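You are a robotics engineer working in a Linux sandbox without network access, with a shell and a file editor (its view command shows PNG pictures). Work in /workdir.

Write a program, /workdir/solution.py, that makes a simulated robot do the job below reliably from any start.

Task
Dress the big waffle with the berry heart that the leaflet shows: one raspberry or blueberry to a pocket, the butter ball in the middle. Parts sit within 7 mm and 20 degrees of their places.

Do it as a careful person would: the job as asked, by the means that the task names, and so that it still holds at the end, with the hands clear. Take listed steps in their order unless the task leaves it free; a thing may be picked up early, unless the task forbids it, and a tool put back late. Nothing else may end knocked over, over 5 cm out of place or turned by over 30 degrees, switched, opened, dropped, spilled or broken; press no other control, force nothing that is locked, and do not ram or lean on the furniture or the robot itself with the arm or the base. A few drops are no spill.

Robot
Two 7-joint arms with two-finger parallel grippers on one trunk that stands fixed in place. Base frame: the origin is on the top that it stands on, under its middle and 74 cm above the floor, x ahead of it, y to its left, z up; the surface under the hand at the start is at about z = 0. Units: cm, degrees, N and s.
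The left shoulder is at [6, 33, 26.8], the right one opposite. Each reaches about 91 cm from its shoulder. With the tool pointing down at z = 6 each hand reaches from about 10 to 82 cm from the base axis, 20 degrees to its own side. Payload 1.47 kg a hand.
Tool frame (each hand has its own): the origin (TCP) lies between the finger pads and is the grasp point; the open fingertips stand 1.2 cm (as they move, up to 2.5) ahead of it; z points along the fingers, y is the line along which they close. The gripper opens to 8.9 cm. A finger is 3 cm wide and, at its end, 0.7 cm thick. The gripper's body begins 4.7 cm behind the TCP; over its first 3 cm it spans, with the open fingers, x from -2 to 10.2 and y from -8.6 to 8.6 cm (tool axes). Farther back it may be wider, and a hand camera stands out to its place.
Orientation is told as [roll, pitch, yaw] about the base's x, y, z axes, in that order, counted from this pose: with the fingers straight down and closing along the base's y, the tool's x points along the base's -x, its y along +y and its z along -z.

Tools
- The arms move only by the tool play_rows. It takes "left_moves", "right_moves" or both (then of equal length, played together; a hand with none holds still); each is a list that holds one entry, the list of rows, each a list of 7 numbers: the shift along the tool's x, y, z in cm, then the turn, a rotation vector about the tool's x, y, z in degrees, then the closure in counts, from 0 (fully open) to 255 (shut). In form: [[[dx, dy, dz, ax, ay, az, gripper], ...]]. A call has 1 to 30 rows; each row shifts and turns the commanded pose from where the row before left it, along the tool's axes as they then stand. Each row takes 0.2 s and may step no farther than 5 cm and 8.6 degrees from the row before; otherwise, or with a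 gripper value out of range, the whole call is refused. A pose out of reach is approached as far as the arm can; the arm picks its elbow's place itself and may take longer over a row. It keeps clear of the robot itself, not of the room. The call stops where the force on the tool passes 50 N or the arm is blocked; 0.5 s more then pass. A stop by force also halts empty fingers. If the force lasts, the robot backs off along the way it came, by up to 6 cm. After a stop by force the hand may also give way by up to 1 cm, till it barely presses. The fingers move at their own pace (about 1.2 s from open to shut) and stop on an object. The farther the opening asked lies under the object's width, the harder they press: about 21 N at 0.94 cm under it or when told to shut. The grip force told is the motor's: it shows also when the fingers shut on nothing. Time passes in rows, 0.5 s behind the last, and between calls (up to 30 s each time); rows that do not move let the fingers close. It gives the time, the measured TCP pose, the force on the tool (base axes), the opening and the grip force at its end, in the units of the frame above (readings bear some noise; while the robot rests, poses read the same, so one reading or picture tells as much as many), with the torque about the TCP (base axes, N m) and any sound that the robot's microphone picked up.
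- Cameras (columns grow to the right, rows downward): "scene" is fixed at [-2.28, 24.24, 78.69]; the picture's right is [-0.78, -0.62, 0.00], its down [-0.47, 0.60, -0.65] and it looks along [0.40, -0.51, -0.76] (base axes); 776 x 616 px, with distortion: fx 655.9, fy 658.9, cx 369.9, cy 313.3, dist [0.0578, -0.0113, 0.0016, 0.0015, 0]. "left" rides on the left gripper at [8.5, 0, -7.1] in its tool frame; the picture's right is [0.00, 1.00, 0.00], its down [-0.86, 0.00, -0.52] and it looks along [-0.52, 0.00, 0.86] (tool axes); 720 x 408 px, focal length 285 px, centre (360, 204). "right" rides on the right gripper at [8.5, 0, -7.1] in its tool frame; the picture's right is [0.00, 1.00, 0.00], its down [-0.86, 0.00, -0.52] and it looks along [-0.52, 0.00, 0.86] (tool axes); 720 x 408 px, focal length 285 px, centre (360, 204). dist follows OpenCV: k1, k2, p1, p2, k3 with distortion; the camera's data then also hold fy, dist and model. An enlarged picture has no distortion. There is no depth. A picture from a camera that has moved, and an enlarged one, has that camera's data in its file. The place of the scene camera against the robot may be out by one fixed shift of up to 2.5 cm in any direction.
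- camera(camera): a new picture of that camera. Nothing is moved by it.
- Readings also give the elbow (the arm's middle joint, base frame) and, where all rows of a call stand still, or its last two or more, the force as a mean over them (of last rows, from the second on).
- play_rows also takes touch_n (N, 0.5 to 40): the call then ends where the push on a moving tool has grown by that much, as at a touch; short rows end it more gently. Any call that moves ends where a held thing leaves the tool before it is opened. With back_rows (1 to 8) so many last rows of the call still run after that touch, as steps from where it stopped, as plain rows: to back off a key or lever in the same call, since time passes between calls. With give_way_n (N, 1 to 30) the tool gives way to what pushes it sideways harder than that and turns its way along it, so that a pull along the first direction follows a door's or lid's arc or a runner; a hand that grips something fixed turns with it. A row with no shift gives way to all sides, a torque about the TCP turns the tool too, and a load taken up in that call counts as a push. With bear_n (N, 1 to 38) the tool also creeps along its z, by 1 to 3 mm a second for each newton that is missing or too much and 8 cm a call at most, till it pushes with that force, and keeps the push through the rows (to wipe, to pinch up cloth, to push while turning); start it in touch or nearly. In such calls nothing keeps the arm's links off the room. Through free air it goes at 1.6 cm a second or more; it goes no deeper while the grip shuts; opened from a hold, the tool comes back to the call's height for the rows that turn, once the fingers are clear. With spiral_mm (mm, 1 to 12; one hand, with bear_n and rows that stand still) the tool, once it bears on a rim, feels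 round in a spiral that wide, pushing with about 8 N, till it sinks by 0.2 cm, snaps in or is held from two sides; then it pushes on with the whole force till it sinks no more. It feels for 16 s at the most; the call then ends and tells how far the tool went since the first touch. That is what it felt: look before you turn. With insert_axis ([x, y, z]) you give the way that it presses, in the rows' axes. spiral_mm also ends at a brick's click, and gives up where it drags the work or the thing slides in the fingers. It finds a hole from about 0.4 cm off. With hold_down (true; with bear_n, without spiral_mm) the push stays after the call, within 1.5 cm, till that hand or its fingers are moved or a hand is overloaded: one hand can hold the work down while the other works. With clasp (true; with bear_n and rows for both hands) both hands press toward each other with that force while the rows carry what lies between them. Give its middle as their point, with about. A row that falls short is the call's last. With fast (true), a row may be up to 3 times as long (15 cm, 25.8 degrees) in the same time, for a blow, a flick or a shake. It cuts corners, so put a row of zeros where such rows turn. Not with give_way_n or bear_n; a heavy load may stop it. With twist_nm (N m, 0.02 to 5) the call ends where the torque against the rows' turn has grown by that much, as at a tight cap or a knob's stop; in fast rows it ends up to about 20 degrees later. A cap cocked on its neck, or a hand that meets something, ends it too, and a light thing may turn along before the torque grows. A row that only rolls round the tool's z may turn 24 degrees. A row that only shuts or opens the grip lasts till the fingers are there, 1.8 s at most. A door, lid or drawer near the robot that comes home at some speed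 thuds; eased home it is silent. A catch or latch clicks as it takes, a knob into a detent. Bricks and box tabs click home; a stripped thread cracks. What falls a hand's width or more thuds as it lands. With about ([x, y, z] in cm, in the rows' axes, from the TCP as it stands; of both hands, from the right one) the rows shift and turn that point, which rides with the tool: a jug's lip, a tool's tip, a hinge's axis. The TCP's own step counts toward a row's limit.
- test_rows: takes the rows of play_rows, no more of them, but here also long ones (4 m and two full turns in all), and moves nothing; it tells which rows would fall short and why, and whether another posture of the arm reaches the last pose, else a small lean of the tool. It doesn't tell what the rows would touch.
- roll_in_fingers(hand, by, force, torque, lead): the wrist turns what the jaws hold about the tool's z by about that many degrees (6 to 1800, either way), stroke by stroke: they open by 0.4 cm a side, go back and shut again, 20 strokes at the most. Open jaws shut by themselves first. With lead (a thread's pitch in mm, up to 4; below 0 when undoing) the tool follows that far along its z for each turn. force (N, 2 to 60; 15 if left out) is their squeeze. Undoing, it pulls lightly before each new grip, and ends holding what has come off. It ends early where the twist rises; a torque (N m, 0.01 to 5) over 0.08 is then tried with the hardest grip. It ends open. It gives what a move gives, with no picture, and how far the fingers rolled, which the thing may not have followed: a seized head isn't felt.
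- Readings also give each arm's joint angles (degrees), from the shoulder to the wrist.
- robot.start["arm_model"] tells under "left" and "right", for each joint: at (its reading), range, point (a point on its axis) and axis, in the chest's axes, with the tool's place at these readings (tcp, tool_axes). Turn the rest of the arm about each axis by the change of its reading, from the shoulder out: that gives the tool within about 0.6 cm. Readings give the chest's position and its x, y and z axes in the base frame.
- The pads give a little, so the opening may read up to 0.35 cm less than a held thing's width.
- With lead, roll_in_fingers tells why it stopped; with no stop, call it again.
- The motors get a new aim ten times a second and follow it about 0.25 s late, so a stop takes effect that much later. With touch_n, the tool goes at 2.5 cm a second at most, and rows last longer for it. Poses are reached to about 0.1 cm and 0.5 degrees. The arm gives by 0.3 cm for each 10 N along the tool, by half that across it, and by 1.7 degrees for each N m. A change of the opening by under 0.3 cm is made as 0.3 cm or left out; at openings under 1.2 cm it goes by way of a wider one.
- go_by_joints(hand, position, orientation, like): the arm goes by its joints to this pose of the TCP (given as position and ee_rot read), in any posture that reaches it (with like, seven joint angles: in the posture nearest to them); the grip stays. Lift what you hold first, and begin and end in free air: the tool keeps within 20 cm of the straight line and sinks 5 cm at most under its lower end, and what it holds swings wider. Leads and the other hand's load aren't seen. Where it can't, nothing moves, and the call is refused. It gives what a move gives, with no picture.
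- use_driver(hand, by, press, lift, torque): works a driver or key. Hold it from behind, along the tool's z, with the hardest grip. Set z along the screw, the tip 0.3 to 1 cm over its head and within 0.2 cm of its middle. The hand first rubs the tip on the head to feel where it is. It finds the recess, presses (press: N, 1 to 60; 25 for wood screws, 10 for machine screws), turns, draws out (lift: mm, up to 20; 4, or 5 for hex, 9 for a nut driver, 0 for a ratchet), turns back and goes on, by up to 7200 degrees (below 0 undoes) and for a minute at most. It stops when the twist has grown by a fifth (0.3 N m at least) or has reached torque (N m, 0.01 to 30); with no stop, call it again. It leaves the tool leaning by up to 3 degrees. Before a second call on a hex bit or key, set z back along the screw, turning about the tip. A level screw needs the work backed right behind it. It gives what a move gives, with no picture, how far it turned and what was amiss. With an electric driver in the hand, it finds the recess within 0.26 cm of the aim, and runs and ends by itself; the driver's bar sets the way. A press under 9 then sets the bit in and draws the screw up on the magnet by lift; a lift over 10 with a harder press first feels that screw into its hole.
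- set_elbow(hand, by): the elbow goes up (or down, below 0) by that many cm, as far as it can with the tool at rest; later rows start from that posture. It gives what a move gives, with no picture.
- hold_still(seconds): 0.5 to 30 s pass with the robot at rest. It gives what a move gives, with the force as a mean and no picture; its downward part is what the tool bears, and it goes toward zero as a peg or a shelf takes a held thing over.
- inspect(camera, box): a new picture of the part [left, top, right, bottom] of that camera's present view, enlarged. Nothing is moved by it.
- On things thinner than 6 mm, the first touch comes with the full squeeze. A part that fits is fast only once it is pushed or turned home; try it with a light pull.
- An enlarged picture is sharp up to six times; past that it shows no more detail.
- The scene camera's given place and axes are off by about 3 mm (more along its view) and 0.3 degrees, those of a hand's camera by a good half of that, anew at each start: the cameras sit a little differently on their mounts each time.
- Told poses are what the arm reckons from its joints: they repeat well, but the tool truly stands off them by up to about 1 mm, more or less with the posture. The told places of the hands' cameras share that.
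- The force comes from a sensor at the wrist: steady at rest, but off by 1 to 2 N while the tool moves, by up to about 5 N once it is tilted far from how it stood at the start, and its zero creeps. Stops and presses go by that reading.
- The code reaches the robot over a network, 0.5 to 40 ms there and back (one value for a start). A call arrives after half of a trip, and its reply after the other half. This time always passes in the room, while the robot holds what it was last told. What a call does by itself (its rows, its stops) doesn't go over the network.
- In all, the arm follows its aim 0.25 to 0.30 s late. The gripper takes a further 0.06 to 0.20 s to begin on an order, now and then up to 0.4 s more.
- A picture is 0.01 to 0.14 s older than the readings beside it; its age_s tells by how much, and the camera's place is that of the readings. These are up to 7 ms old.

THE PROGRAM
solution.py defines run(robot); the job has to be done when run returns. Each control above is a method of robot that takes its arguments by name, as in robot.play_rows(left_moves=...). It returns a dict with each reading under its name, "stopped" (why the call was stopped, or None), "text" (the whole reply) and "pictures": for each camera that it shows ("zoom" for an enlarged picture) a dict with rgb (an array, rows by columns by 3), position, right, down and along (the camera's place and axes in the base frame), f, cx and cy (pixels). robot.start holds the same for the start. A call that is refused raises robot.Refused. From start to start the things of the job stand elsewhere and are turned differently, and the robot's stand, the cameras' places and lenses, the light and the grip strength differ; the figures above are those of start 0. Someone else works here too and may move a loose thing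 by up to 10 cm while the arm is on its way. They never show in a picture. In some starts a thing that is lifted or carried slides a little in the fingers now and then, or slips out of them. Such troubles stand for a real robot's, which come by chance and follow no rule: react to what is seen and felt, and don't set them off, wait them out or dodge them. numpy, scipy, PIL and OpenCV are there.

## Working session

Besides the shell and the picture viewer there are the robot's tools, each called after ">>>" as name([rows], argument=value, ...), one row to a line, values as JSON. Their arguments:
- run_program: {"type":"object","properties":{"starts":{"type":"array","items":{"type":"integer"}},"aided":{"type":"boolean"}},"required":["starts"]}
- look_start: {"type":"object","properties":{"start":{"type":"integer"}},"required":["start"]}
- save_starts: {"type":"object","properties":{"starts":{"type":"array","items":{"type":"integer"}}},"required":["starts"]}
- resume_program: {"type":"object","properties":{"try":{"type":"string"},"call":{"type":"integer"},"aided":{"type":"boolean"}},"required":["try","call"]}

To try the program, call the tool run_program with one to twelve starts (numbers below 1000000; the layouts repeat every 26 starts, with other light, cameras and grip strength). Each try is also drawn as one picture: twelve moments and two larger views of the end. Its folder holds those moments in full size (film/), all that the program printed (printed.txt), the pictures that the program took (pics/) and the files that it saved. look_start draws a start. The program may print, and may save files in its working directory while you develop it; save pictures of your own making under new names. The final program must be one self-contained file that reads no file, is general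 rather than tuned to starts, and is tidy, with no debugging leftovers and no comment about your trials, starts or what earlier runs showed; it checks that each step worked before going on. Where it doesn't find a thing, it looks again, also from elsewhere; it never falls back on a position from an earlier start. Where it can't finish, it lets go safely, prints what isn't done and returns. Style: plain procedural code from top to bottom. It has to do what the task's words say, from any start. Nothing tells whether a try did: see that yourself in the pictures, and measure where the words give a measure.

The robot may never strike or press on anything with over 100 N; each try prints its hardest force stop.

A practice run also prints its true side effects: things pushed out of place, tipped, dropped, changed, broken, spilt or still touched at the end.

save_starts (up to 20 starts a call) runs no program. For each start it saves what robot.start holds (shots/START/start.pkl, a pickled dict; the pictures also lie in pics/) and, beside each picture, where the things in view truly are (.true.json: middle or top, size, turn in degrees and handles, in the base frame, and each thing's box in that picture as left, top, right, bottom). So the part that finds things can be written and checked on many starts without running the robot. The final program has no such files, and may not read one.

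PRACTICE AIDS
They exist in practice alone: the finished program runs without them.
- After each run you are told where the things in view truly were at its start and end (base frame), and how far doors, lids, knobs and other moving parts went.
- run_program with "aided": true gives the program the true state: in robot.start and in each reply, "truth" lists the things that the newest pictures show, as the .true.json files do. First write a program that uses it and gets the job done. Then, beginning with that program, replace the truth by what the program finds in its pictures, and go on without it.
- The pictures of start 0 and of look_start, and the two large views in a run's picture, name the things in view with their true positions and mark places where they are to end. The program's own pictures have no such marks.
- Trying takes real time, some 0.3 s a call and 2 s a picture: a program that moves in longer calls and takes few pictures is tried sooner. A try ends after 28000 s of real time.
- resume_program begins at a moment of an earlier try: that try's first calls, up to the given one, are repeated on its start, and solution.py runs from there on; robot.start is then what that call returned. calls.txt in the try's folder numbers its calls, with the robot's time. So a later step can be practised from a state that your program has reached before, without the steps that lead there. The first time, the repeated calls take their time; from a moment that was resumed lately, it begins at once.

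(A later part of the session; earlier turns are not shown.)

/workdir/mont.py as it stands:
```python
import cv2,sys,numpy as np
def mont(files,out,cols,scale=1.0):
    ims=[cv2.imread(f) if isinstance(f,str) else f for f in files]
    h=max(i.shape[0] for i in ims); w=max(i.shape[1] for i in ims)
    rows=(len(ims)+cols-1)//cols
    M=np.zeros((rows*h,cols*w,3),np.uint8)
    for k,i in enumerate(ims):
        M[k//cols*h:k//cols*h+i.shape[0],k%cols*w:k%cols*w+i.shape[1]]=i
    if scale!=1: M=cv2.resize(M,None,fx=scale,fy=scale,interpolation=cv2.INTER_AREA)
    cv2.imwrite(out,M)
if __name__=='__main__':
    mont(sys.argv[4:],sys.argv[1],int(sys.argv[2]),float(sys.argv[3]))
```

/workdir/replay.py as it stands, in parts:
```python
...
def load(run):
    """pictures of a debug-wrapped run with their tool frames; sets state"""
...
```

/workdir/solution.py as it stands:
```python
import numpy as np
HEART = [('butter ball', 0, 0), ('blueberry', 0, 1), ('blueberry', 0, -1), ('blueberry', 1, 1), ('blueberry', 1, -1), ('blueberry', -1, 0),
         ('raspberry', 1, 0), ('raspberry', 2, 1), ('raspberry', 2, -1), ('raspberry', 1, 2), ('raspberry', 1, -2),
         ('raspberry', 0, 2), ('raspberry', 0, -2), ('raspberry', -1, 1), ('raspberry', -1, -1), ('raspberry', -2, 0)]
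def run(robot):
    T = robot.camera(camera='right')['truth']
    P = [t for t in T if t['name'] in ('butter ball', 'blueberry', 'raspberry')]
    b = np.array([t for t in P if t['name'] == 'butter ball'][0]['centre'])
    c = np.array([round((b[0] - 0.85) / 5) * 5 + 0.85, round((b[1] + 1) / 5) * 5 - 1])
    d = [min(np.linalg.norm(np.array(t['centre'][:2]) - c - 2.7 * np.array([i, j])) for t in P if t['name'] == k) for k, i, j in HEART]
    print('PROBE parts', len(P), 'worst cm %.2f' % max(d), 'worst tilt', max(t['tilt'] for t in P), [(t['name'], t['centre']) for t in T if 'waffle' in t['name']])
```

>>> resume_program(try="052_start260", call=416, aided=true)

```text
start 260: the program ran to its end; ended at 551 s after 1 calls; force stops 0; side effects: none; picture: runs/054_start260/film.png
truly, at the start (base frame, cm): raspberry middle [30.7, -9.3, 1.4], turned -169.0 degrees; raspberry middle [36.4, -7.5, 1.4], turned 130.0 degrees; raspberry middle [43.9, -12.8, 1.4], turned -148.0 degrees; blueberry middle [47.8, -25.8, 0.8], turned 51.0 degrees; raspberry middle [19.2, -30.5, 1.0], turned 38.0 degrees; blueberry middle [11.4, -0.7, 0.8], turned 92.0 degrees; raspberry middle [37.4, -25.5, 1.0], turned 162.0 degrees; raspberry middle [50.5, -31.7, 1.0], turned 103.0 degrees; blueberry middle [30.1, -15.8, 1.2], turned 19.0 degrees; butter ball middle [50.1, -8.4, 1.3], turned 136.0 degrees; blueberry middle [41.4, -25.2, 0.8], turned 12.0 degrees; raspberry middle [26.2, -17.5, 1.4], turned 85.0 degrees; raspberry middle [16.9, -9.0, 1.0], turned 85.0 degrees; blueberry middle [40.3, -12.3, 1.2], turned -44.0 degrees; raspberry middle [30.2, -24.3, 1.0], turned 12.0 degrees; raspberry middle [50.5, -12.8, 1.4], turned -162.0 degrees
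truly, at the end (base frame, cm): raspberry middle [35.9, -35.6, 3.4], turned -142.0 degrees; raspberry middle [35.9, -46.4, 3.4], turned 130.0 degrees; raspberry middle [33.2, -38.2, 3.4], turned -117.0 degrees; blueberry middle [33.0, -41.0, 3.2], turned -102.0 degrees; raspberry middle [38.5, -35.5, 3.4], turned 142.0 degrees; blueberry middle [35.7, -43.7, 3.2], turned -45.0 degrees; raspberry middle [38.5, -46.4, 3.4], turned 100.0 degrees; raspberry middle [33.2, -43.8, 3.4], turned 116.0 degrees; blueberry middle [35.8, -38.2, 3.2], turned 138.0 degrees; butter ball middle [35.8, -41.0, 3.3], turned 146.0 degrees; blueberry middle [38.6, -38.3, 3.2], turned -143.0 degrees; raspberry middle [38.5, -41.0, 3.4], turned 178.0 degrees; raspberry middle [41.3, -43.7, 3.4], turned 112.0 degrees; blueberry middle [38.4, -43.7, 3.2], turned 166.0 degrees; raspberry middle [41.3, -38.3, 3.4], turned 38.0 degrees; raspberry middle [30.4, -41.1, 3.4], turned 18.0 degrees
PROBE parts 16 worst cm 0.15 worst tilt 0 []
```

>>> resume_program(try="052_start262", call=413, aided=true)

```text
start 262: the program ran to its end; ended at 513 s after 1 calls; force stops 0; side effects: none; picture: runs/055_start262/film.png
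truly, at the start (base frame, cm): raspberry middle [35.0, -14.0, 1.0], turned -152.0 degrees; raspberry middle [40.2, -6.0, 1.4], turned -115.0 degrees; raspberry middle [34.1, -4.5, 1.4], turned -30.0 degrees; blueberry middle [40.2, 1.0, 1.2], turned -23.0 degrees; raspberry middle [26.9, -6.1, 1.4], turned -104.0 degrees; blueberry middle [50.5, 1.4, 1.2], turned -105.0 degrees; raspberry middle [14.7, -13.3, 1.0], turned 118.0 degrees; raspberry middle [51.1, -23.3, 1.0], turned -69.0 degrees; blueberry middle [8.0, -11.4, 0.8], turned -150.0 degrees; butter ball middle [52.1, -8.0, 1.3], turned -162.0 degrees; blueberry middle [44.4, -5.3, 1.2], turned -70.0 degrees; raspberry middle [18.0, -23.4, 1.0], turned 117.0 degrees; raspberry middle [46.8, -15.5, 1.0], turned -58.0 degrees; blueberry middle [30.1, -2.6, 1.2], turned -31.0 degrees; raspberry middle [19.5, -13.6, 1.0], turned 12.0 degrees; plunger middle [51.5, -49.8, 8.9], turned 0.0 degrees
truly, at the end (base frame, cm): raspberry middle [35.9, -25.6, 3.4], turned -120.0 degrees; raspberry middle [33.2, -28.3, 3.4], turned -83.0 degrees; raspberry middle [35.9, -36.4, 3.4], turned 0.0 degrees; blueberry middle [38.6, -33.7, 3.2], turned 6.0 degrees; raspberry middle [38.6, -36.3, 3.4], turned 2.0 degrees; blueberry middle [33.3, -31.0, 3.2], turned -118.0 degrees; raspberry middle [41.3, -28.3, 3.4], turned 147.0 degrees; raspberry middle [30.4, -31.0, 3.4], turned 110.0 degrees; blueberry middle [35.9, -28.3, 3.2], turned -45.0 degrees; butter ball middle [35.9, -31.0, 3.3], turned -158.0 degrees; blueberry middle [38.6, -28.3, 3.2], turned -35.0 degrees; raspberry middle [38.6, -31.0, 3.4], turned 123.0 degrees; raspberry middle [33.2, -33.6, 3.4], turned -29.0 degrees; blueberry middle [35.9, -33.7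, 3.2], turned -90.0 degrees; raspberry middle [38.5, -25.7, 3.4], turned 25.0 degrees; raspberry middle [41.3, -33.7, 3.4], turned 40.0 degrees
PROBE parts 16 worst cm 0.15 worst tilt 0 []
```

>>> resume_program(try="052_start263", call=461, aided=true)

```text
start 263: the program ran to its end; ended at 569 s after 1 calls; force stops 0; side effects: none; picture: runs/056_start263/film.png
truly, at the start (base frame, cm): raspberry middle [47.7, -11.0, 1.0], turned -99.0 degrees; raspberry middle [49.2, -5.3, 1.4], turned 15.0 degrees; blueberry middle [18.7, -0.9, 0.8], turned -79.0 degrees; raspberry middle [42.6, -16.8, 1.0], turned -165.0 degrees; blueberry middle [37.6, -6.5, 1.2], turned -12.0 degrees; raspberry middle [4.3, -15.7, 1.0], turned 150.0 degrees; raspberry middle [50.8, -1.4, 1.4], turned -69.0 degrees; blueberry middle [37.0, -16.1, 0.8], turned 164.0 degrees; butter ball middle [15.4, -13.1, 0.9], turned -24.0 degrees; raspberry middle [44.0, 1.6, 1.4], turned 137.0 degrees; raspberry middle [43.1, -13.2, 1.0], turned 177.0 degrees; blueberry middle [9.6, -0.8, 0.8], turned 41.0 degrees; raspberry middle [33.0, -5.9, 1.4], turned -48.0 degrees; raspberry middle [30.0, -13.0, 1.0], turned 98.0 degrees; plunger middle [51.5, -49.8, 8.9], turned 0.0 degrees; big waffle middle [35.8, -31.0, 1.9], turned -90.0 degrees
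truly, at the end (base frame, cm): raspberry middle [35.8, -36.4, 3.4], turned 173.0 degrees; raspberry middle [33.2, -28.3, 3.4], turned 44.0 degrees; raspberry middle [41.3, -28.2, 3.4], turned -139.0 degrees; blueberry middle [38.5, -28.3, 3.2], turned -47.0 degrees; raspberry middle [38.5, -36.5, 3.4], turned 122.0 degrees; blueberry middle [33.3, -31.0, 3.2], turned -12.0 degrees; raspberry middle [38.6, -30.9, 3.4], turned 165.0 degrees; raspberry middle [30.5, -31.0, 3.4], turned -70.0 degrees; blueberry middle [38.6, -33.6, 3.2], turned -180.0 degrees; butter ball middle [35.9, -31.0, 3.3], turned 4.0 degrees; blueberry middle [35.9, -28.3, 3.2], turned 149.0 degrees; raspberry middle [33.2, -33.7, 3.4], turned 168.0 degrees; raspberry middle [35.9, -25.6, 3.4], turned -152.0 degrees; blueberry middle [35.8, -33.7, 3.2], turned -92.0 degrees; raspberry middle [38.6, -25.6, 3.4], turned -108.0 degrees; raspberry middle [41.3, -33.6, 3.4], turned 128.0 degrees
PROBE parts 16 worst cm 0.15 worst tilt 1 []
```

>>> resume_program(try="052_start264", call=433, aided=true)

```text
start 264: the program ran to its end; ended at 556 s after 1 calls; force stops 0; side effects: none; picture: runs/057_start264/film.png
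truly, at the start (base frame, cm): raspberry middle [44.0, -6.4, 1.4], turned -88.0 degrees; raspberry middle [33.4, -23.9, 1.0], turned -3.0 degrees; raspberry middle [20.7, -33.0, 1.0], turned 71.0 degrees; blueberry middle [40.0, -24.8, 0.8], turned 134.0 degrees; raspberry middle [14.4, -13.3, 1.0], turned 117.0 degrees; blueberry middle [48.2, -6.1, 1.2], turned 112.0 degrees; raspberry middle [39.4, -14.9, 1.4], turned 56.0 degrees; raspberry middle [39.0, -11.0, 1.4], turned -170.0 degrees; butter ball middle [46.5, -12.7, 1.3], turned 111.0 degrees; blueberry middle [46.8, -18.1, 1.2], turned -92.0 degrees; raspberry middle [50.6, -26.8, 1.0], turned 4.0 degrees; raspberry middle [24.5, -23.9, 1.0], turned -159.0 degrees; blueberry middle [19.5, -38.2, 0.8], turned 89.0 degrees; raspberry middle [51.3, -15.0, 1.4], turned 117.0 degrees; raspberry middle [45.9, -24.7, 1.0], turned -93.0 degrees; mini mould middle [50.3, 0.4, 0.7], turned -90.0 degrees
truly, at the end (base frame, cm): raspberry middle [33.1, -43.7, 3.4], turned -1.0 degrees; raspberry middle [41.1, -43.8, 3.4], turned -151.0 degrees; raspberry middle [38.5, -35.6, 3.4], turned 13.0 degrees; blueberry middle [38.5, -38.3, 3.2], turned 164.0 degrees; raspberry middle [41.3, -38.3, 3.4], turned 144.0 degrees; blueberry middle [33.1, -41.0, 3.2], turned 23.0 degrees; raspberry middle [38.5, -46.3, 3.4], turned 163.0 degrees; raspberry middle [35.8, -35.6, 3.4], turned -144.0 degrees; blueberry middle [35.8, -38.4, 3.2], turned 135.0 degrees; butter ball middle [35.8, -41.0, 3.3], turned 144.0 degrees; blueberry middle [38.6, -43.8, 3.2], turned -177.0 degrees; raspberry middle [33.1, -38.3, 3.4], turned 19.0 degrees; raspberry middle [38.6, -41.0, 3.4], turned -129.0 degrees; blueberry middle [35.8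, -43.7, 3.2], turned 58.0 degrees; raspberry middle [30.5, -41.1, 3.4], turned 114.0 degrees; raspberry middle [35.8, -46.5, 3.4], turned -64.0 degrees
PROBE parts 16 worst cm 0.18 worst tilt 0 []
```

>>> resume_program(try="052_start265", call=459, aided=true)

```text
start 265: the program ran to its end; ended at 576 s after 1 calls; force stops 0; side effects: none; picture: runs/058_start265/film.png
truly, at the start (base frame, cm): raspberry middle [36.8, -26.0, 1.0], turned -150.0 degrees; raspberry middle [18.1, -28.4, 1.0], turned 24.0 degrees; raspberry middle [21.3, -10.3, 1.0], turned 65.0 degrees; blueberry middle [27.1, -23.1, 0.8], turned 114.0 degrees; raspberry middle [41.2, -8.7, 1.4], turned 14.0 degrees; blueberry middle [51.9, -23.7, 0.8], turned -162.0 degrees; raspberry middle [45.5, -9.2, 1.4], turned -107.0 degrees; raspberry middle [17.9, -17.5, 1.0], turned -31.0 degrees; blueberry middle [47.5, -25.6, 0.8], turned 166.0 degrees; butter ball middle [39.6, -21.5, 0.9], turned 17.0 degrees; blueberry middle [12.4, -17.5, 0.8], turned -79.0 degrees; raspberry middle [33.5, -21.7, 1.0], turned -33.0 degrees; raspberry middle [50.7, -16.3, 1.4], turned -7.0 degrees; blueberry middle [46.2, -15.1, 1.2], turned 95.0 degrees; raspberry middle [8.0, -15.9, 1.0], turned -97.0 degrees; raspberry middle [29.3, -7.2, 1.4], turned -115.0 degrees
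truly, at the end (base frame, cm): raspberry middle [35.8, -35.7, 3.4], turned -137.0 degrees; raspberry middle [38.4, -35.6, 3.4], turned -47.0 degrees; raspberry middle [41.2, -43.6, 3.4], turned -115.0 degrees; blueberry middle [35.8, -43.7, 3.2], turned 55.0 degrees; raspberry middle [33.1, -38.3, 3.4], turned -48.0 degrees; blueberry middle [33.1, -41.0, 3.2], turned -145.0 degrees; raspberry middle [33.2, -43.8, 3.4], turned -75.0 degrees; raspberry middle [41.2, -38.3, 3.4], turned 2.0 degrees; blueberry middle [38.4, -38.2, 3.2], turned 15.0 degrees; butter ball middle [35.8, -41.0, 3.3], turned 19.0 degrees; blueberry middle [35.8, -38.3, 3.2], turned 43.0 degrees; raspberry middle [38.5, -46.4, 3.4], turned -32.0 degrees; raspberry middle [30.5, -41.0, 3.4], turned 5.0 degrees; blueberry middle [38.5, -43.7, 3.2], turned 121.0 degrees; raspberry middle [38.6, -40.9, 3.4], turned -70.0 degrees; raspberry middle [35.8, -46.4, 3.4], turned -26.0 degrees
PROBE parts 16 worst cm 0.18 worst tilt 0 []
```

>>> resume_program(try="052_start266", call=474, aided=true)

```text
start 266: the program ran to its end; ended at 601 s after 1 calls; force stops 0; side effects: none; picture: runs/059_start266/film.png
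truly, at the start (base frame, cm): raspberry middle [29.8, -21.7, 1.0], turned 175.0 degrees; raspberry middle [28.0, -25.4, 1.0], turned 100.0 degrees; raspberry middle [51.4, -1.5, 1.0], turned -147.0 degrees; blueberry middle [9.9, -10.5, 0.8], turned -154.0 degrees; raspberry middle [32.4, -26.1, 1.0], turned -90.0 degrees; blueberry middle [15.9, -29.6, 0.8], turned -110.0 degrees; raspberry middle [46.9, -5.9, 1.4], turned -75.0 degrees; raspberry middle [13.9, -21.4, 1.0], turned -110.0 degrees; blueberry middle [7.6, -20.6, 0.8], turned -131.0 degrees; butter ball middle [23.2, -22.7, 0.9], turned 65.0 degrees; blueberry middle [40.0, -9.4, 1.2], turned 107.0 degrees; raspberry middle [45.5, -14.4, 1.4], turned -85.0 degrees; raspberry middle [29.8, -8.5, 1.4], turned 116.0 degrees; blueberry middle [43.3, -5.9, 1.2], turned 178.0 degrees; raspberry middle [23.8, -16.7, 1.4], turned -173.0 degrees; raspberry middle [46.2, -36.2, 1.0], turned -56.0 degrees
truly, at the end (base frame, cm): raspberry middle [36.3, -43.7, 3.4], turned -108.0 degrees; raspberry middle [33.6, -41.0, 3.4], turned 130.0 degrees; raspberry middle [25.5, -41.0, 3.4], turned -109.0 degrees; blueberry middle [30.8, -38.4, 3.2], turned -52.0 degrees; raspberry middle [33.5, -35.6, 3.4], turned -1.0 degrees; blueberry middle [30.8, -43.8, 3.2], turned -175.0 degrees; raspberry middle [28.2, -43.7, 3.4], turned -45.0 degrees; raspberry middle [33.7, -46.5, 3.4], turned -173.0 degrees; blueberry middle [33.6, -38.3, 3.2], turned -106.0 degrees; butter ball middle [30.9, -41.0, 3.3], turned 65.0 degrees; blueberry middle [33.6, -43.7, 3.2], turned -41.0 degrees; raspberry middle [28.1, -38.3, 3.4], turned 6.0 degrees; raspberry middle [30.9, -35.6, 3.4], turned 144.0 degrees; blueberry middle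 [28.2, -41.0, 3.2], turned 87.0 degrees; raspberry middle [36.1, -38.3, 3.4], turned 70.0 degrees; raspberry middle [30.9, -46.5, 3.4], turned -129.0 degrees
PROBE parts 16 worst cm 0.18 worst tilt 0 []
```

>>> resume_program(try="052_start269", call=519, aided=true)

```text
start 269: the program ran to its end; ended at 602 s after 1 calls; force stops 0; side effects: none; picture: runs/060_start269/film.png
truly, at the start (base frame, cm): raspberry middle [21.7, -18.4, 1.0], turned -155.0 degrees; raspberry middle [36.3, -21.0, 1.0], turned 131.0 degrees; raspberry middle [1.5, -21.8, 1.0], turned 100.0 degrees; blueberry middle [10.9, -10.9, 0.8], turned -6.0 degrees; raspberry middle [31.6, -20.6, 1.0], turned -159.0 degrees; blueberry middle [44.8, -2.2, 1.2], turned -86.0 degrees; raspberry middle [24.2, -10.3, 1.4], turned -127.0 degrees; raspberry middle [46.9, -6.1, 1.4], turned -18.0 degrees; blueberry middle [37.0, -4.8, 1.2], turned -26.0 degrees; butter ball middle [46.1, -18.6, 0.9], turned 149.0 degrees; blueberry middle [41.3, -17.3, 0.8], turned 103.0 degrees; raspberry middle [31.7, -7.1, 1.4], turned 122.0 degrees; raspberry middle [41.6, -10.2, 1.4], turned -34.0 degrees; blueberry middle [2.3, -7.9, 0.8], turned 70.0 degrees; raspberry middle [7.6, -19.8, 1.0], turned -98.0 degrees; raspberry middle [33.4, -12.7, 1.4], turned -176.0 degrees
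truly, at the end (base frame, cm): raspberry middle [33.5, -36.0, 3.4], turned -125.0 degrees; raspberry middle [30.8, -30.6, 3.4], turned 161.0 degrees; raspberry middle [33.4, -41.3, 3.4], turned -141.0 degrees; blueberry middle [30.8, -33.2, 3.2], turned 96.0 degrees; raspberry middle [36.2, -38.7, 3.4], turned 50.0 degrees; blueberry middle [28.1, -35.9, 3.2], turned -85.0 degrees; raspberry middle [33.4, -30.6, 3.4], turned 171.0 degrees; raspberry middle [25.5, -35.9, 3.4], turned -18.0 degrees; blueberry middle [33.5, -38.8, 3.2], turned -1.0 degrees; butter ball middle [30.8, -36.0, 3.3], turned 160.0 degrees; blueberry middle [33.5, -33.3, 3.2], turned -72.0 degrees; raspberry middle [28.1, -33.4, 3.4], turned 60.0 degrees; raspberry middle [28.1, -38.7, 3.4], turned -2.0 degrees; blueberry middle [30.8, -38.7, 3.2], turned 22.0 degrees; raspberry middle [36.2, -33.4, 3.4], turned -36.0 degrees; raspberry middle [30.9, -41.4, 3.4], turned -85.0 degrees
PROBE parts 16 worst cm 0.18 worst tilt 0 []
```

>>> resume_program(try="052_start270", call=430, aided=true)

```text
start 270: the program ran to its end; ended at 551 s after 1 calls; force stops 0; side effects: none; picture: runs/061_start270/film.png
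truly, at the start (base frame, cm): raspberry middle [50.2, -31.2, 1.0], turned 173.0 degrees; raspberry middle [48.4, -14.2, 1.4], turned 30.0 degrees; raspberry middle [42.1, -26.3, 1.0], turned 29.0 degrees; blueberry middle [35.0, -25.0, 0.8], turned 3.0 degrees; raspberry middle [24.7, -23.1, 1.0], turned 148.0 degrees; blueberry middle [40.2, -12.5, 1.2], turned 11.0 degrees; raspberry middle [28.8, -6.1, 1.4], turned -176.0 degrees; raspberry middle [35.5, -6.2, 1.4], turned -148.0 degrees; blueberry middle [50.1, -26.8, 0.8], turned -107.0 degrees; butter ball middle [41.4, -5.9, 1.3], turned 0.0 degrees; blueberry middle [29.5, -26.2, 0.8], turned -144.0 degrees; raspberry middle [23.8, -8.4, 1.4], turned -54.0 degrees; raspberry middle [10.5, -23.8, 1.0], turned -165.0 degrees; blueberry middle [21.4, -12.5, 0.8], turned -148.0 degrees; raspberry middle [35.3, -11.8, 1.4], turned 62.0 degrees; raspberry middle [19.9, -30.9, 1.0], turned 42.0 degrees
truly, at the end (base frame, cm): raspberry middle [33.2, -43.7, 3.4], turned -157.0 degrees; raspberry middle [30.5, -41.0, 3.4], turned 61.0 degrees; raspberry middle [35.9, -46.4, 3.4], turned 59.0 degrees; blueberry middle [38.6, -38.3, 3.2], turned 36.0 degrees; raspberry middle [38.6, -41.0, 3.4], turned -180.0 degrees; blueberry middle [38.5, -43.7, 3.2], turned -143.0 degrees; raspberry middle [38.5, -46.3, 3.4], turned -175.0 degrees; raspberry middle [33.2, -38.3, 3.4], turned 122.0 degrees; blueberry middle [33.1, -41.0, 3.2], turned 107.0 degrees; butter ball middle [35.8, -41.0, 3.3], turned 0.0 degrees; blueberry middle [35.8, -38.3, 3.2], turned 157.0 degrees; raspberry middle [38.5, -35.6, 3.4], turned 36.0 degrees; raspberry middle [41.2, -38.3, 3.4], turned 48.0 degrees; blueberry middle [35.8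, -43.7, 3.2], turned -55.0 degrees; raspberry middle [35.8, -35.6, 3.4], turned 92.0 degrees; raspberry middle [41.2, -43.7, 3.4], turned 71.0 degrees
PROBE parts 16 worst cm 0.11 worst tilt 0 []
```

>>> resume_program(try="052_start271", call=486, aided=true)

```text
start 271: the program ran to its end; ended at 610 s after 1 calls; force stops 0; side effects: none; picture: runs/062_start271/film.png
truly, at the start (base frame, cm): raspberry middle [25.5, -6.1, 1.4], turned -11.0 degrees; raspberry middle [39.1, -6.4, 1.4], turned -116.0 degrees; raspberry middle [40.3, -2.7, 1.4], turned -2.0 degrees; blueberry middle [26.6, -1.5, 1.2], turned 93.0 degrees; raspberry middle [13.2, -3.1, 1.0], turned 128.0 degrees; blueberry middle [44.9, -2.7, 1.2], turned -54.0 degrees; raspberry middle [14.7, -24.1, 1.0], turned 4.0 degrees; raspberry middle [9.2, -20.4, 1.0], turned -98.0 degrees; blueberry middle [36.6, -21.2, 0.8], turned 80.0 degrees; butter ball middle [40.4, -12.7, 1.3], turned -100.0 degrees; blueberry middle [14.9, -30.8, 0.8], turned 30.0 degrees; raspberry middle [19.8, -3.0, 1.4], turned 39.0 degrees; raspberry middle [0.4, -16.2, 1.0], turned -41.0 degrees; blueberry middle [29.4, -17.9, 0.8], turned -1.0 degrees; raspberry middle [46.5, -25.7, 1.0], turned 26.0 degrees; raspberry middle [40.7, -18.9, 1.0], turned -89.0 degrees
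truly, at the end (base frame, cm): raspberry middle [33.5, -41.4, 3.4], turned -70.0 degrees; raspberry middle [28.1, -38.7, 3.4], turned -84.0 degrees; raspberry middle [25.3, -36.0, 3.4], turned 180.0 degrees; blueberry middle [33.4, -38.7, 3.2], turned 179.0 degrees; raspberry middle [36.1, -38.7, 3.4], turned -80.0 degrees; blueberry middle [28.1, -36.0, 3.2], turned -35.0 degrees; raspberry middle [36.2, -33.3, 3.4], turned 41.0 degrees; raspberry middle [30.8, -30.6, 3.4], turned -72.0 degrees; blueberry middle [30.9, -38.8, 3.2], turned 17.0 degrees; butter ball middle [30.8, -36.0, 3.3], turned -98.0 degrees; blueberry middle [33.6, -33.3, 3.2], turned 146.0 degrees; raspberry middle [33.5, -30.5, 3.4], turned 143.0 degrees; raspberry middle [33.6, -36.0, 3.4], turned -39.0 degrees; blueberry middle [30.9, -33.3, 3.2], turned -59.0 degrees; raspberry middle [28.2, -33.4, 3.4], turned -52.0 degrees; raspberry middle [30.8, -41.4, 3.4], turned -61.0 degrees
PROBE parts 16 worst cm 0.15 worst tilt 0 []
```

>>> resume_program(try="052_start273", call=483, aided=true)

```text
start 273: the program ran to its end; ended at 612 s after 1 calls; force stops 0; side effects: none; picture: runs/063_start273/film.png
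truly, at the start (base frame, cm): raspberry middle [43.9, -18.7, 1.0], turned 67.0 degrees; raspberry middle [11.9, -22.3, 1.0], turned 141.0 degrees; raspberry middle [32.5, -21.6, 1.0], turned -85.0 degrees; blueberry middle [18.8, -8.6, 1.2], turned -67.0 degrees; raspberry middle [39.3, -8.9, 1.4], turned -119.0 degrees; blueberry middle [37.7, -3.9, 1.2], turned -2.0 degrees; raspberry middle [38.7, -21.8, 1.0], turned 5.0 degrees; blueberry middle [25.3, -1.2, 1.2], turned 108.0 degrees; butter ball middle [46.0, -2.8, 1.3], turned -160.0 degrees; blueberry middle [46.0, -7.8, 1.2], turned 10.0 degrees; raspberry middle [23.2, -9.0, 1.4], turned -168.0 degrees; raspberry middle [12.4, 6.2, 1.0], turned 15.0 degrees; blueberry middle [36.2, -18.4, 0.8], turned -169.0 degrees; raspberry middle [41.7, -4.6, 1.4], turned 89.0 degrees; raspberry middle [13.2, 0.8, 1.0], turned -55.0 degrees; plunger middle [46.5, -54.8, 8.9], turned 0.0 degrees
truly, at the end (base frame, cm): raspberry middle [28.2, -33.3, 3.4], turned 98.0 degrees; raspberry middle [33.5, -36.1, 3.4], turned 72.0 degrees; raspberry middle [36.2, -33.3, 3.4], turned 3.0 degrees; blueberry middle [30.8, -33.2, 3.2], turned 18.0 degrees; raspberry middle [28.2, -38.7, 3.4], turned -90.0 degrees; blueberry middle [33.6, -38.8, 3.2], turned 30.0 degrees; raspberry middle [33.4, -30.6, 3.4], turned 45.0 degrees; raspberry middle [33.5, -41.3, 3.4], turned 127.0 degrees; blueberry middle [33.5, -33.3, 3.2], turned -163.0 degrees; butter ball middle [30.7, -36.0, 3.3], turned -160.0 degrees; blueberry middle [28.2, -36.0, 3.2], turned 8.0 degrees; raspberry middle [36.1, -38.6, 3.4], turned 40.0 degrees; raspberry middle [30.8, -41.3, 3.4], turned 42.0 degrees; blueberry middle [30.9, -38.7, 3.2], turned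 127.0 degrees; raspberry middle [25.5, -36.0, 3.4], turned -62.0 degrees; raspberry middle [30.8, -30.5, 3.4], turned -26.0 degrees
PROBE parts 16 worst cm 0.18 worst tilt 0 []
```

>>> resume_program(try="052_start275", call=475, aided=true)

```text
start 275: the program ran to its end; ended at 583 s after 1 calls; force stops 0; side effects: none; picture: runs/064_start275/film.png
truly, at the start (base frame, cm): raspberry middle [30.8, -13.4, 1.4], turned 141.0 degrees; raspberry middle [34.0, -20.6, 1.0], turned 162.0 degrees; raspberry middle [20.1, -30.9, 1.0], turned -99.0 degrees; blueberry middle [47.5, -7.3, 1.2], turned -125.0 degrees; raspberry middle [52.1, -16.6, 1.4], turned -19.0 degrees; blueberry middle [27.0, -12.4, 1.2], turned -35.0 degrees; raspberry middle [17.3, -35.6, 1.0], turned -12.0 degrees; raspberry middle [34.4, -7.5, 1.4], turned -165.0 degrees; blueberry middle [49.7, -22.7, 0.8], turned 4.0 degrees; butter ball middle [12.7, -15.0, 0.9], turned -147.0 degrees; blueberry middle [50.8, -12.0, 1.2], turned -8.0 degrees; raspberry middle [40.9, -25.4, 1.0], turned -137.0 degrees; raspberry middle [36.3, -25.5, 1.0], turned -142.0 degrees; blueberry middle [46.6, -26.7, 0.8], turned 91.0 degrees; raspberry middle [19.3, -1.2, 1.0], turned 134.0 degrees; raspberry middle [37.5, -11.5, 1.4], turned 64.0 degrees
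truly, at the end (base frame, cm): raspberry middle [38.5, -46.4, 3.4], turned 83.0 degrees; raspberry middle [41.2, -43.7, 3.4], turned -108.0 degrees; raspberry middle [38.6, -41.0, 3.4], turned -72.0 degrees; blueberry middle [38.6, -43.6, 3.2], turned -125.0 degrees; raspberry middle [30.5, -41.0, 3.4], turned 179.0 degrees; blueberry middle [35.9, -38.3, 3.2], turned -66.0 degrees; raspberry middle [41.3, -38.4, 3.4], turned -26.0 degrees; raspberry middle [33.2, -43.7, 3.4], turned -165.0 degrees; blueberry middle [38.6, -38.3, 3.2], turned 38.0 degrees; butter ball middle [35.9, -40.9, 3.3], turned -116.0 degrees; blueberry middle [33.2, -41.0, 3.2], turned -6.0 degrees; raspberry middle [35.9, -46.4, 3.4], turned -108.0 degrees; raspberry middle [38.6, -35.7, 3.4], turned 161.0 degrees; blueberry middle [35.8, -43.8, 3.2], turned 28.0 degrees; raspberry middle [35.9, -35.6, 3.4], turned 135.0 degrees; raspberry middle [33.2, -38.3, 3.4], turned 94.0 degrees
PROBE parts 16 worst cm 0.11 worst tilt 0 []
```

```bash
cd /workdir && head -3 solution.py | cut -c1-80 && cp bak2/final_v1.py solution.py && cmp solution.py runs/052_start260/solution.py && cmp solution.py final.py && python3 -m py_compile solution.py && echo restored && wc -l solution.py && grep -n -i "truth\|open(\|pickle\|debug\|start [0-9]\|trial" solution.py; ls runs | tail -4
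```

```text
import numpy as np
HEART = [('butter ball', 0, 0), ('blueberry', 0, 1), ('blueberry', 0, -1), ('blu
         ('raspberry', 1, 0), ('raspberry', 2, 1), ('raspberry', 2, -1), ('raspb
restored
1040 solution.py
061_start270
062_start271
063_start273
064_start275
```

```bash
cd /workdir && for r in runs/052*; do python3 - $r <<'E'
import sys,re
calls=[l.split()[-1] for l in open(sys.argv[1]+'/calls.txt') if l.strip()]
s=''.join({'camera':'c','play_rows':'p','test_rows':'t','inspect':'i','go_by_joints':'j'}.get(c,'?') for c in calls)
print(sys.argv[1][-3:], 'surveys', len(re.findall(r'(?:p{1,3}c){9,}', s)), 'close-ups', s.count('i'), 'pictures', s.count('c'))
E
done
```

```text
260 surveys 2 close-ups 16 pictures 68
262 surveys 2 close-ups 16 pictures 67
263 surveys 3 close-ups 16 pictures 79
264 surveys 2 close-ups 16 pictures 70
265 surveys 3 close-ups 16 pictures 79
266 surveys 2 close-ups 16 pictures 74
267 surveys 4 close-ups 16 pictures 94
269 surveys 2 close-ups 16 pictures 77
270 surveys 2 close-ups 16 pictures 70
271 surveys 3 close-ups 16 pictures 82
273 surveys 3 close-ups 16 pictures 80
275 surveys 3 close-ups 16 pictures 81
```

```bash
cd /workdir && cat > t30.py <<'E'
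import sys,re,glob,json,cv2,numpy as np
from mont import mont
ims=[]
for r in sorted(glob.glob('runs/052*')):
    L=[l.split() for l in open(r+'/calls.txt') if l.strip() and l.split()[0].isdigit()]
    s=''.join({'camera':'c','play_rows':'p','test_rows':'t','inspect':'i','go_by_joints':'j'}.get(l[-1],'?') for l in L)
    M=list(re.finditer(r'(?:p{1,3}c){9,}', s))
    for m in M[1:-1]:
        cams=[i for i in range(m.start()) if s[i]=='c'][-2:]
        print(r[-3:], 't', L[m.start()][1], 'calls before:', s[cams[0]:m.start()], [json.load(open(f"{r}/pics/{int(L[i][0]):03d}_right.json"))['position'] for i in cams])
        for i in cams:
            im=cv2.imread(f"{r}/pics/{int(L[i][0]):03d}_right.png"); cv2.putText(im,f'{r[-3:]} call {L[i][0]}',(8,30),0,1,(0,255,255),2); ims.append(im)
mont(ims,'v/m.png',4,0.52)
E
python3 t30.py
```

```text
Traceback (most recent call last):
  File "/workdir/t30.py", line 10, in <module>
    print(r[-3:], 't', L[m.start()][1], 'calls before:', s[cams[0]:m.start()], [json.load(open(f"{r}/pics/{int(L[i][0]):03d}_right.json"))['position'] for i in cams])
                                                                                          ~~~~^^^^^^^^^^^^^^^^^^^^^^^^^^^^^^^^^^^^^^^^^^^
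FileNotFoundError: [Errno 2] No such file or directory: 'runs/052_start263/pics/053_right.json'
```

View /workdir/v/m.png

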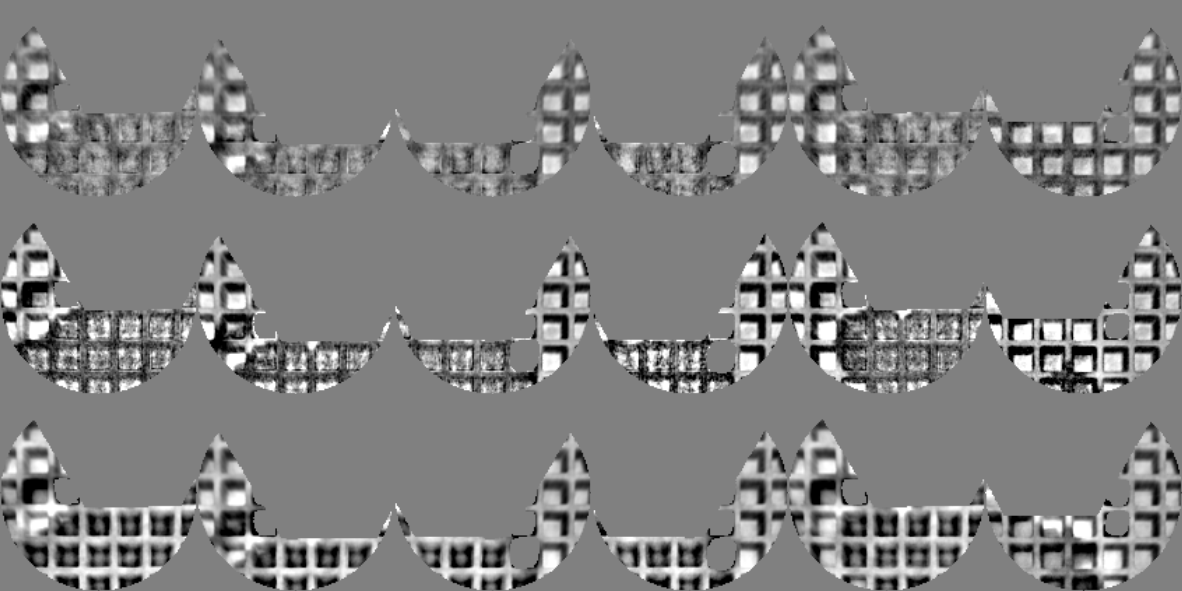

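```bash
cd /workdir && cat > t30.py <<'E'
import sys,re,glob,json,cv2,numpy as np
from mont import mont
ims=[]
for r in sorted(glob.glob('runs/052*')):
    L=[l.split() for l in open(r+'/calls.txt') if l.strip() and l.split()[0].isdigit()]
    s=''.join({'camera':'c','play_rows':'p','test_rows':'t','inspect':'i','go_by_joints':'j'}.get(l[-1],'?') for l in L)
    F=sorted(glob.glob(r+'/pics/*_right.png'))[1:]
    C=[i for i,c in enumerate(s) if c=='c']; assert len(F)==len(C),(len(F),len(C))
    f=dict(zip(C,F))
    for m in list(re.finditer(r'(?:p{1,3}c){9,}', s))[1:-1]:
        cams=[i for i in C if i<m.start()][-2:]
        print(r[-3:], 't', L[m.start()][1], 'calls before:', s[cams[0]:m.start()], [json.load(open(f[i][:-4]+'.json'))['position'] for i in cams])
        for i in cams:
            im=cv2.imread(f[i]); cv2.putText(im,f'{r[-3:]} call {L[i][0]}',(8,30),0,1,(0,255,255),2); ims.append(im)
mont(ims,'v/m2.png',4,0.52)
E
python3 t30.py
```

```text
263 t 101.6 calls before: ctppppppppppppppptpcppppjj [[10.5, -21.87, 18.72], [10.59, -22.86, 18.83]]
265 t 189.8 calls before: ctppppppppppppppptpcppppj [[38.81, -11.01, 17.23], [40.12, -9.21, 17.08]]
267 t 100.8 calls before: ctppppppppppppppptpcppppjj [[13.13, -17.41, 17.1], [14.47, -15.61, 17.12]]
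267 t 601.2 calls before: cttpctpppppptppppppppj [[24.58, -33.48, 17.11], [40.32, -6.87, 12.3]]
271 t 399.3 calls before: cttpcppppjj [[33.61, -38.69, 17.17], [18.08, -2.16, 17.18]]
273 t 163.1 calls before: cipppppcppppjjj [[43.02, -33.25, 17.05], [42.99, -33.17, 17.19]]
275 t 92.9 calls before: ctppptpcppppjj [[19.28, -8.32, 17.15], [20.72, -6.56, 17.19]]
```

View /workdir/v/m2.png

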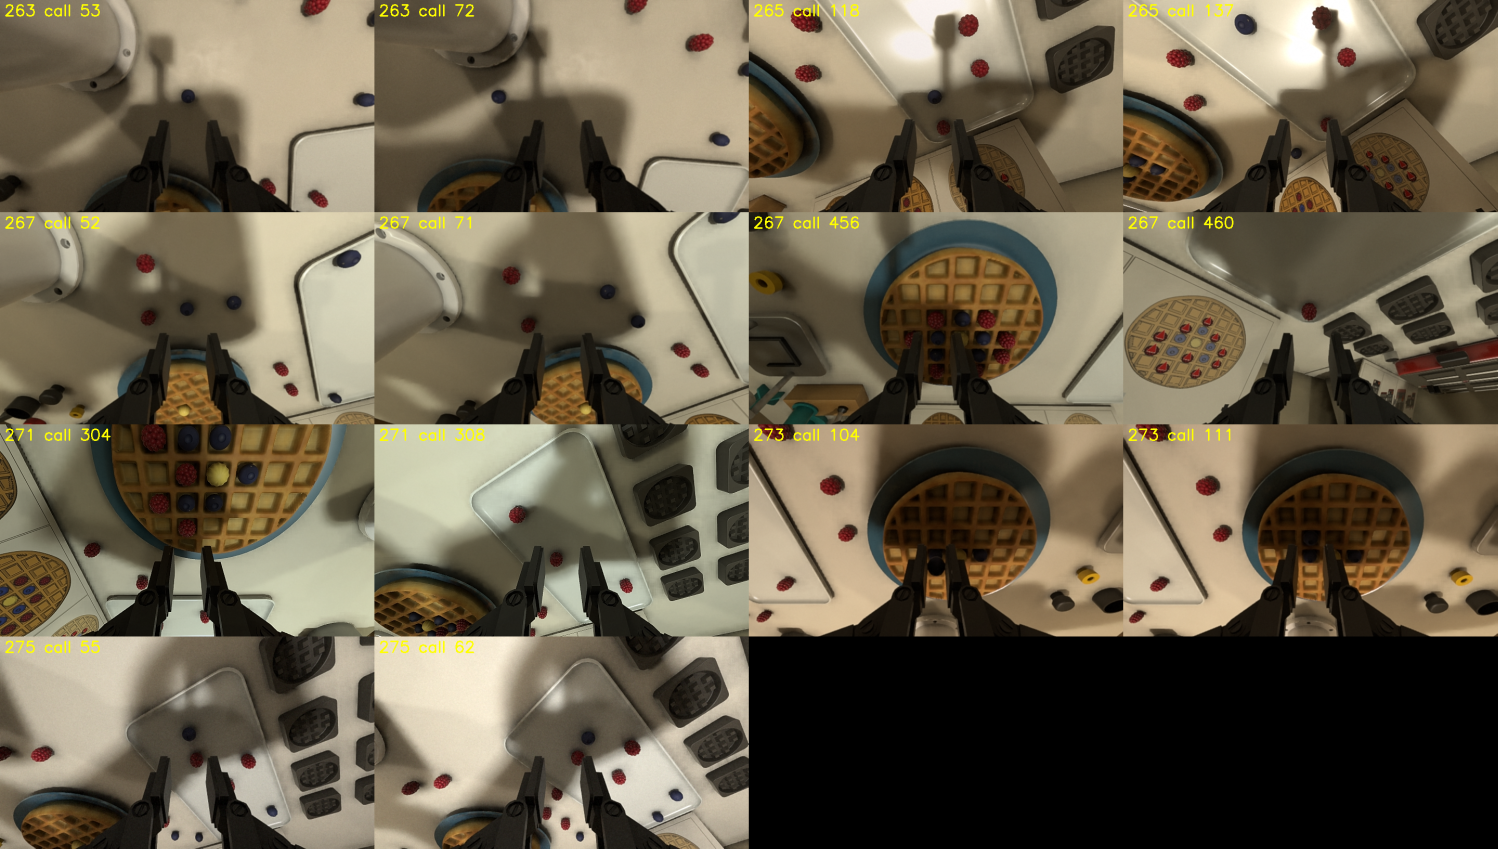

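```bash
cd /workdir && sed -n '55,62p' runs/052_start275/calls.txt | tr '\n' ';'; echo; sed -n '460,479p' runs/052_start267/calls.txt | tr '\n' ';'; cat > solution.py <<'E'
import numpy as np
def run(robot):
    s = robot.start
    print('PROBE', s['stopped'], {k: s[k] for k in ('right_position', 'right_ee_rot', 'right_force', 'right_opening', 'right_grip_force')}, [l for l in s['text'].split('\n') if 'reach' in l or 'sound' in l.lower()])
    print([(t['name'], t['centre'], t['tilt']) for t in robot.camera(camera='right')['truth'] if np.linalg.norm(np.array(t['centre']) - s['right_position']) < 7])
E
```

```text
55 75.6 s camera;56 75.7 s test_rows;57 78.4 s play_rows;58 80.9 s play_rows;59 82.6 s play_rows;60 82.7 s test_rows;61 84.4 s play_rows;62 84.5 s camera;
460 572.6 s camera;461 572.6 s test_rows;462 575.1 s play_rows;463 577.9 s play_rows;464 578.8 s play_rows;465 579.7 s play_rows;466 580.5 s play_rows;467 582.4 s play_rows;468 582.4 s test_rows;469 585.7 s play_rows;470 588.6 s play_rows;471 591.7 s play_rows;472 593.2 s play_rows;473 594.2 s play_rows;474 595.1 s play_rows;475 596.2 s play_rows;476 597.8 s play_rows;477 599.3 s go_by_joints;478 601.2 s play_rows;479 601.2 s camera;
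```

>>> resume_program(try="052_start275", call=57, aided=true)

```text
start 275: the program ran to its end; ended at 78 s after 1 calls; force stops 0; side effects: none; picture: runs/065_start275/film.png
truly, at the start (base frame, cm): raspberry middle [30.8, -13.4, 1.4], turned 141.0 degrees; raspberry middle [34.0, -20.6, 1.0], turned 162.0 degrees; raspberry middle [20.1, -30.9, 1.0], turned -99.0 degrees; blueberry middle [47.5, -7.3, 1.2], turned -125.0 degrees; raspberry middle [52.1, -16.6, 1.4], turned -19.0 degrees; blueberry middle [27.0, -12.4, 1.2], turned -35.0 degrees; raspberry middle [17.3, -35.6, 1.0], turned -12.0 degrees; raspberry middle [34.4, -7.5, 1.4], turned -165.0 degrees; blueberry middle [49.7, -22.7, 0.8], turned 4.0 degrees; butter ball middle [12.7, -15.0, 0.9], turned -147.0 degrees; blueberry middle [50.8, -12.0, 1.2], turned -8.0 degrees; raspberry middle [40.9, -25.4, 1.0], turned -137.0 degrees; raspberry middle [36.3, -25.5, 1.0], turned -142.0 degrees; blueberry middle [46.6, -26.7, 0.8], turned 91.0 degrees; raspberry middle [19.3, -1.2, 1.0], turned 134.0 degrees; raspberry middle [37.5, -11.5, 1.4], turned 64.0 degrees
truly, at the end (base frame, cm): raspberry middle [30.8, -13.4, 1.4], turned 141.0 degrees; raspberry middle [20.1, -30.9, 1.0], turned -99.0 degrees; blueberry middle [47.5, -7.3, 1.2], turned -125.0 degrees; raspberry middle [52.1, -16.6, 1.4], turned -19.0 degrees; blueberry middle [29.5, -10.6, 1.2], turned -37.0 degrees; raspberry middle [17.3, -35.6, 1.0], turned -12.0 degrees; raspberry middle [34.4, -7.5, 1.4], turned -165.0 degrees; blueberry middle [49.7, -22.7, 0.8], turned 4.0 degrees; butter ball middle [35.9, -40.9, 3.3], turned -116.0 degrees; blueberry middle [50.8, -12.0, 1.2], turned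 -8.0 degrees; raspberry middle [40.9, -25.4, 1.0], turned -137.0 degrees; raspberry middle [36.3, -25.5, 1.0], turned -142.0 degrees; blueberry middle [46.6, -26.7, 0.8], turned 91.0 degrees; raspberry middle [19.3, -1.2, 1.0], turned 134.0 degrees; raspberry middle [37.5, -11.5, 1.4], turned 64.0 degrees; fruit dish middle [37.8, -12.1, 0.6], turned -90.0 degrees
PROBE None {'right_position': [27.03, -12.46, 5.34], 'right_ee_rot': [0.0, -0.1, -29.4], 'right_force': [-0.2, 0.1, 0.0], 'right_opening': 2.9, 'right_grip_force': 0.0} []
[('raspberry', [30.8, -13.4, 1.4], 0), ('blueberry', [29.5, -10.6, 1.2], 0)]
```

>>> resume_program(try="052_start275", call=58, aided=true)

```text
start 275: the program ran to its end; ended at 81 s after 1 calls; force stops 0; side effects: none; picture: runs/066_start275/film.png
truly, at the start (base frame, cm): raspberry middle [30.8, -13.4, 1.4], turned 141.0 degrees; raspberry middle [34.0, -20.6, 1.0], turned 162.0 degrees; raspberry middle [20.1, -30.9, 1.0], turned -99.0 degrees; blueberry middle [47.5, -7.3, 1.2], turned -125.0 degrees; raspberry middle [52.1, -16.6, 1.4], turned -19.0 degrees; blueberry middle [27.0, -12.4, 1.2], turned -35.0 degrees; raspberry middle [17.3, -35.6, 1.0], turned -12.0 degrees; raspberry middle [34.4, -7.5, 1.4], turned -165.0 degrees; blueberry middle [49.7, -22.7, 0.8], turned 4.0 degrees; butter ball middle [12.7, -15.0, 0.9], turned -147.0 degrees; blueberry middle [50.8, -12.0, 1.2], turned -8.0 degrees; raspberry middle [40.9, -25.4, 1.0], turned -137.0 degrees; raspberry middle [36.3, -25.5, 1.0], turned -142.0 degrees; blueberry middle [46.6, -26.7, 0.8], turned 91.0 degrees; raspberry middle [19.3, -1.2, 1.0], turned 134.0 degrees; raspberry middle [37.5, -11.5, 1.4], turned 64.0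 degrees
truly, at the end (base frame, cm): raspberry middle [30.8, -13.4, 1.4], turned 141.0 degrees; raspberry middle [34.0, -20.6, 1.0], turned 162.0 degrees; raspberry middle [20.1, -30.9, 1.0], turned -99.0 degrees; blueberry middle [47.5, -7.3, 1.2], turned -125.0 degrees; blueberry middle [29.5, -10.6, 1.1], turned -37.0 degrees; raspberry middle [17.3, -35.6, 1.0], turned -12.0 degrees; raspberry middle [34.4, -7.5, 1.4], turned -165.0 degrees; butter ball middle [35.9, -40.9, 3.3], turned -116.0 degrees; raspberry middle [36.3, -25.5, 1.0], turned -142.0 degrees; raspberry middle [19.3, -1.2, 1.0], turned 134.0 degrees; raspberry middle [37.5, -11.5, 1.4], turned 64.0 degrees; fruit dish middle [37.8, -12.1, 0.6], turned -90.0 degrees; mini mould middle [24.8, 0.4, 0.7], turned -90.0 degrees; mini mould middle [33.3, 0.4, 0.7], turned -90.0 degrees; mini mould middle [41.8, 0.4, 0.7], turned -90.0 degrees; mini mould middle [24.8, 8.8, 0.7], turned -90.0 degrees
PROBE stopped in row 10 (right hand): the force on the tool changed by as much as was asked; the commanded pose now lies on the row's line, as far along as the tool got {'right_position': [26.95, -12.43, 3.97], 'right_ee_rot': [0.0, -0.1, -29.4], 'right_force': [-0.4, 0.3, -0.2], 'right_opening': 2.9, 'right_grip_force': 0.0} []
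[('raspberry', [30.8, -13.4, 1.4], 0), ('blueberry', [29.5, -10.6, 1.1], 0)]
```

>>> resume_program(try="052_start267", call=471, aided=true)

```text
start 267: the program ran to its end; ended at 592 s after 1 calls; force stops 0; side effects: heart raspberry is still touched; picture: runs/067_start267/film.png
truly, at the start (base frame, cm): raspberry middle [50.6, 2.7, 1.4], turned -97.0 degrees; raspberry middle [11.1, 5.2, 1.0], turned -126.0 degrees; raspberry middle [13.9, -22.8, 1.0], turned -35.0 degrees; blueberry middle [20.6, -21.8, 0.8], turned -83.0 degrees; raspberry middle [19.2, -26.6, 1.0], turned -96.0 degrees; blueberry middle [23.5, -5.0, 1.2], turned -39.0 degrees; raspberry middle [43.8, -13.6, 1.0], turned -158.0 degrees; raspberry middle [4.1, -20.8, 1.0], turned -134.0 degrees; blueberry middle [50.2, -7.0, 1.2], turned 73.0 degrees; butter ball middle [6.4, -10.8, 0.9], turned 106.0 degrees; blueberry middle [22.7, -16.5, 0.8], turned -148.0 degrees; raspberry middle [15.3, 3.6, 1.0], turned 18.0 degrees; blueberry middle [28.9, 3.1, 1.2], turned 101.0 degrees; raspberry middle [37.4, -14.1, 1.0], turned 90.0 degrees; raspberry middle [46.2, 2.2, 1.4], turned 9.0 degrees; plunger middle [51.5, -49.8, 8.9], turned 0.0 degrees
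truly, at the end (base frame, cm): raspberry middle [16.5, -6.4, 2.2], turned -94.0 degrees; raspberry middle [35.9, -36.5, 3.4], turned -96.0 degrees; raspberry middle [41.3, -33.6, 3.4], turned 6.0 degrees; blueberry middle [35.8, -33.5, 3.2], turned 31.0 degrees; raspberry middle [38.6, -30.9, 3.4], turned -67.0 degrees; blueberry middle [38.6, -28.3, 3.2], turned -34.0 degrees; raspberry middle [33.1, -28.4, 3.4], turned 143.0 degrees; raspberry middle [38.5, -25.5, 3.4], turned 38.0 degrees; blueberry middle [33.2, -30.9, 3.2], turned 136.0 degrees; butter ball middle [35.8, -31.0, 3.3], turned 122.0 degrees; blueberry middle [35.8, -28.2, 3.2], turned -26.0 degrees; raspberry middle [35.9, -25.6, 3.4], turned 48.0 degrees; raspberry middle [41.1, -28.3, 3.4], turned 1.0 degrees; blueberry middle [38.5, -33.7, 3.2], turned -152.0 degrees; raspberry middle [38.5, -36.4, 3.4], turned 29.0 degrees; raspberry middle [33.2, -33.7, 3.4], turned 8.0 degrees
PROBE None {'right_position': [15.81, -7.12, 4.19], 'right_ee_rot': [0.2, -24.0, 48.3], 'right_force': [0.7, 0.2, -0.1], 'right_opening': 1.73, 'right_grip_force': 2.3} []
[('raspberry', [16.5, -6.4, 2.2], 0)]
```

```bash
cd /workdir && cp bak2/final_v1.py solution.py && cmp solution.py runs/052_start260/solution.py && echo restored
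```

```text
restored
```

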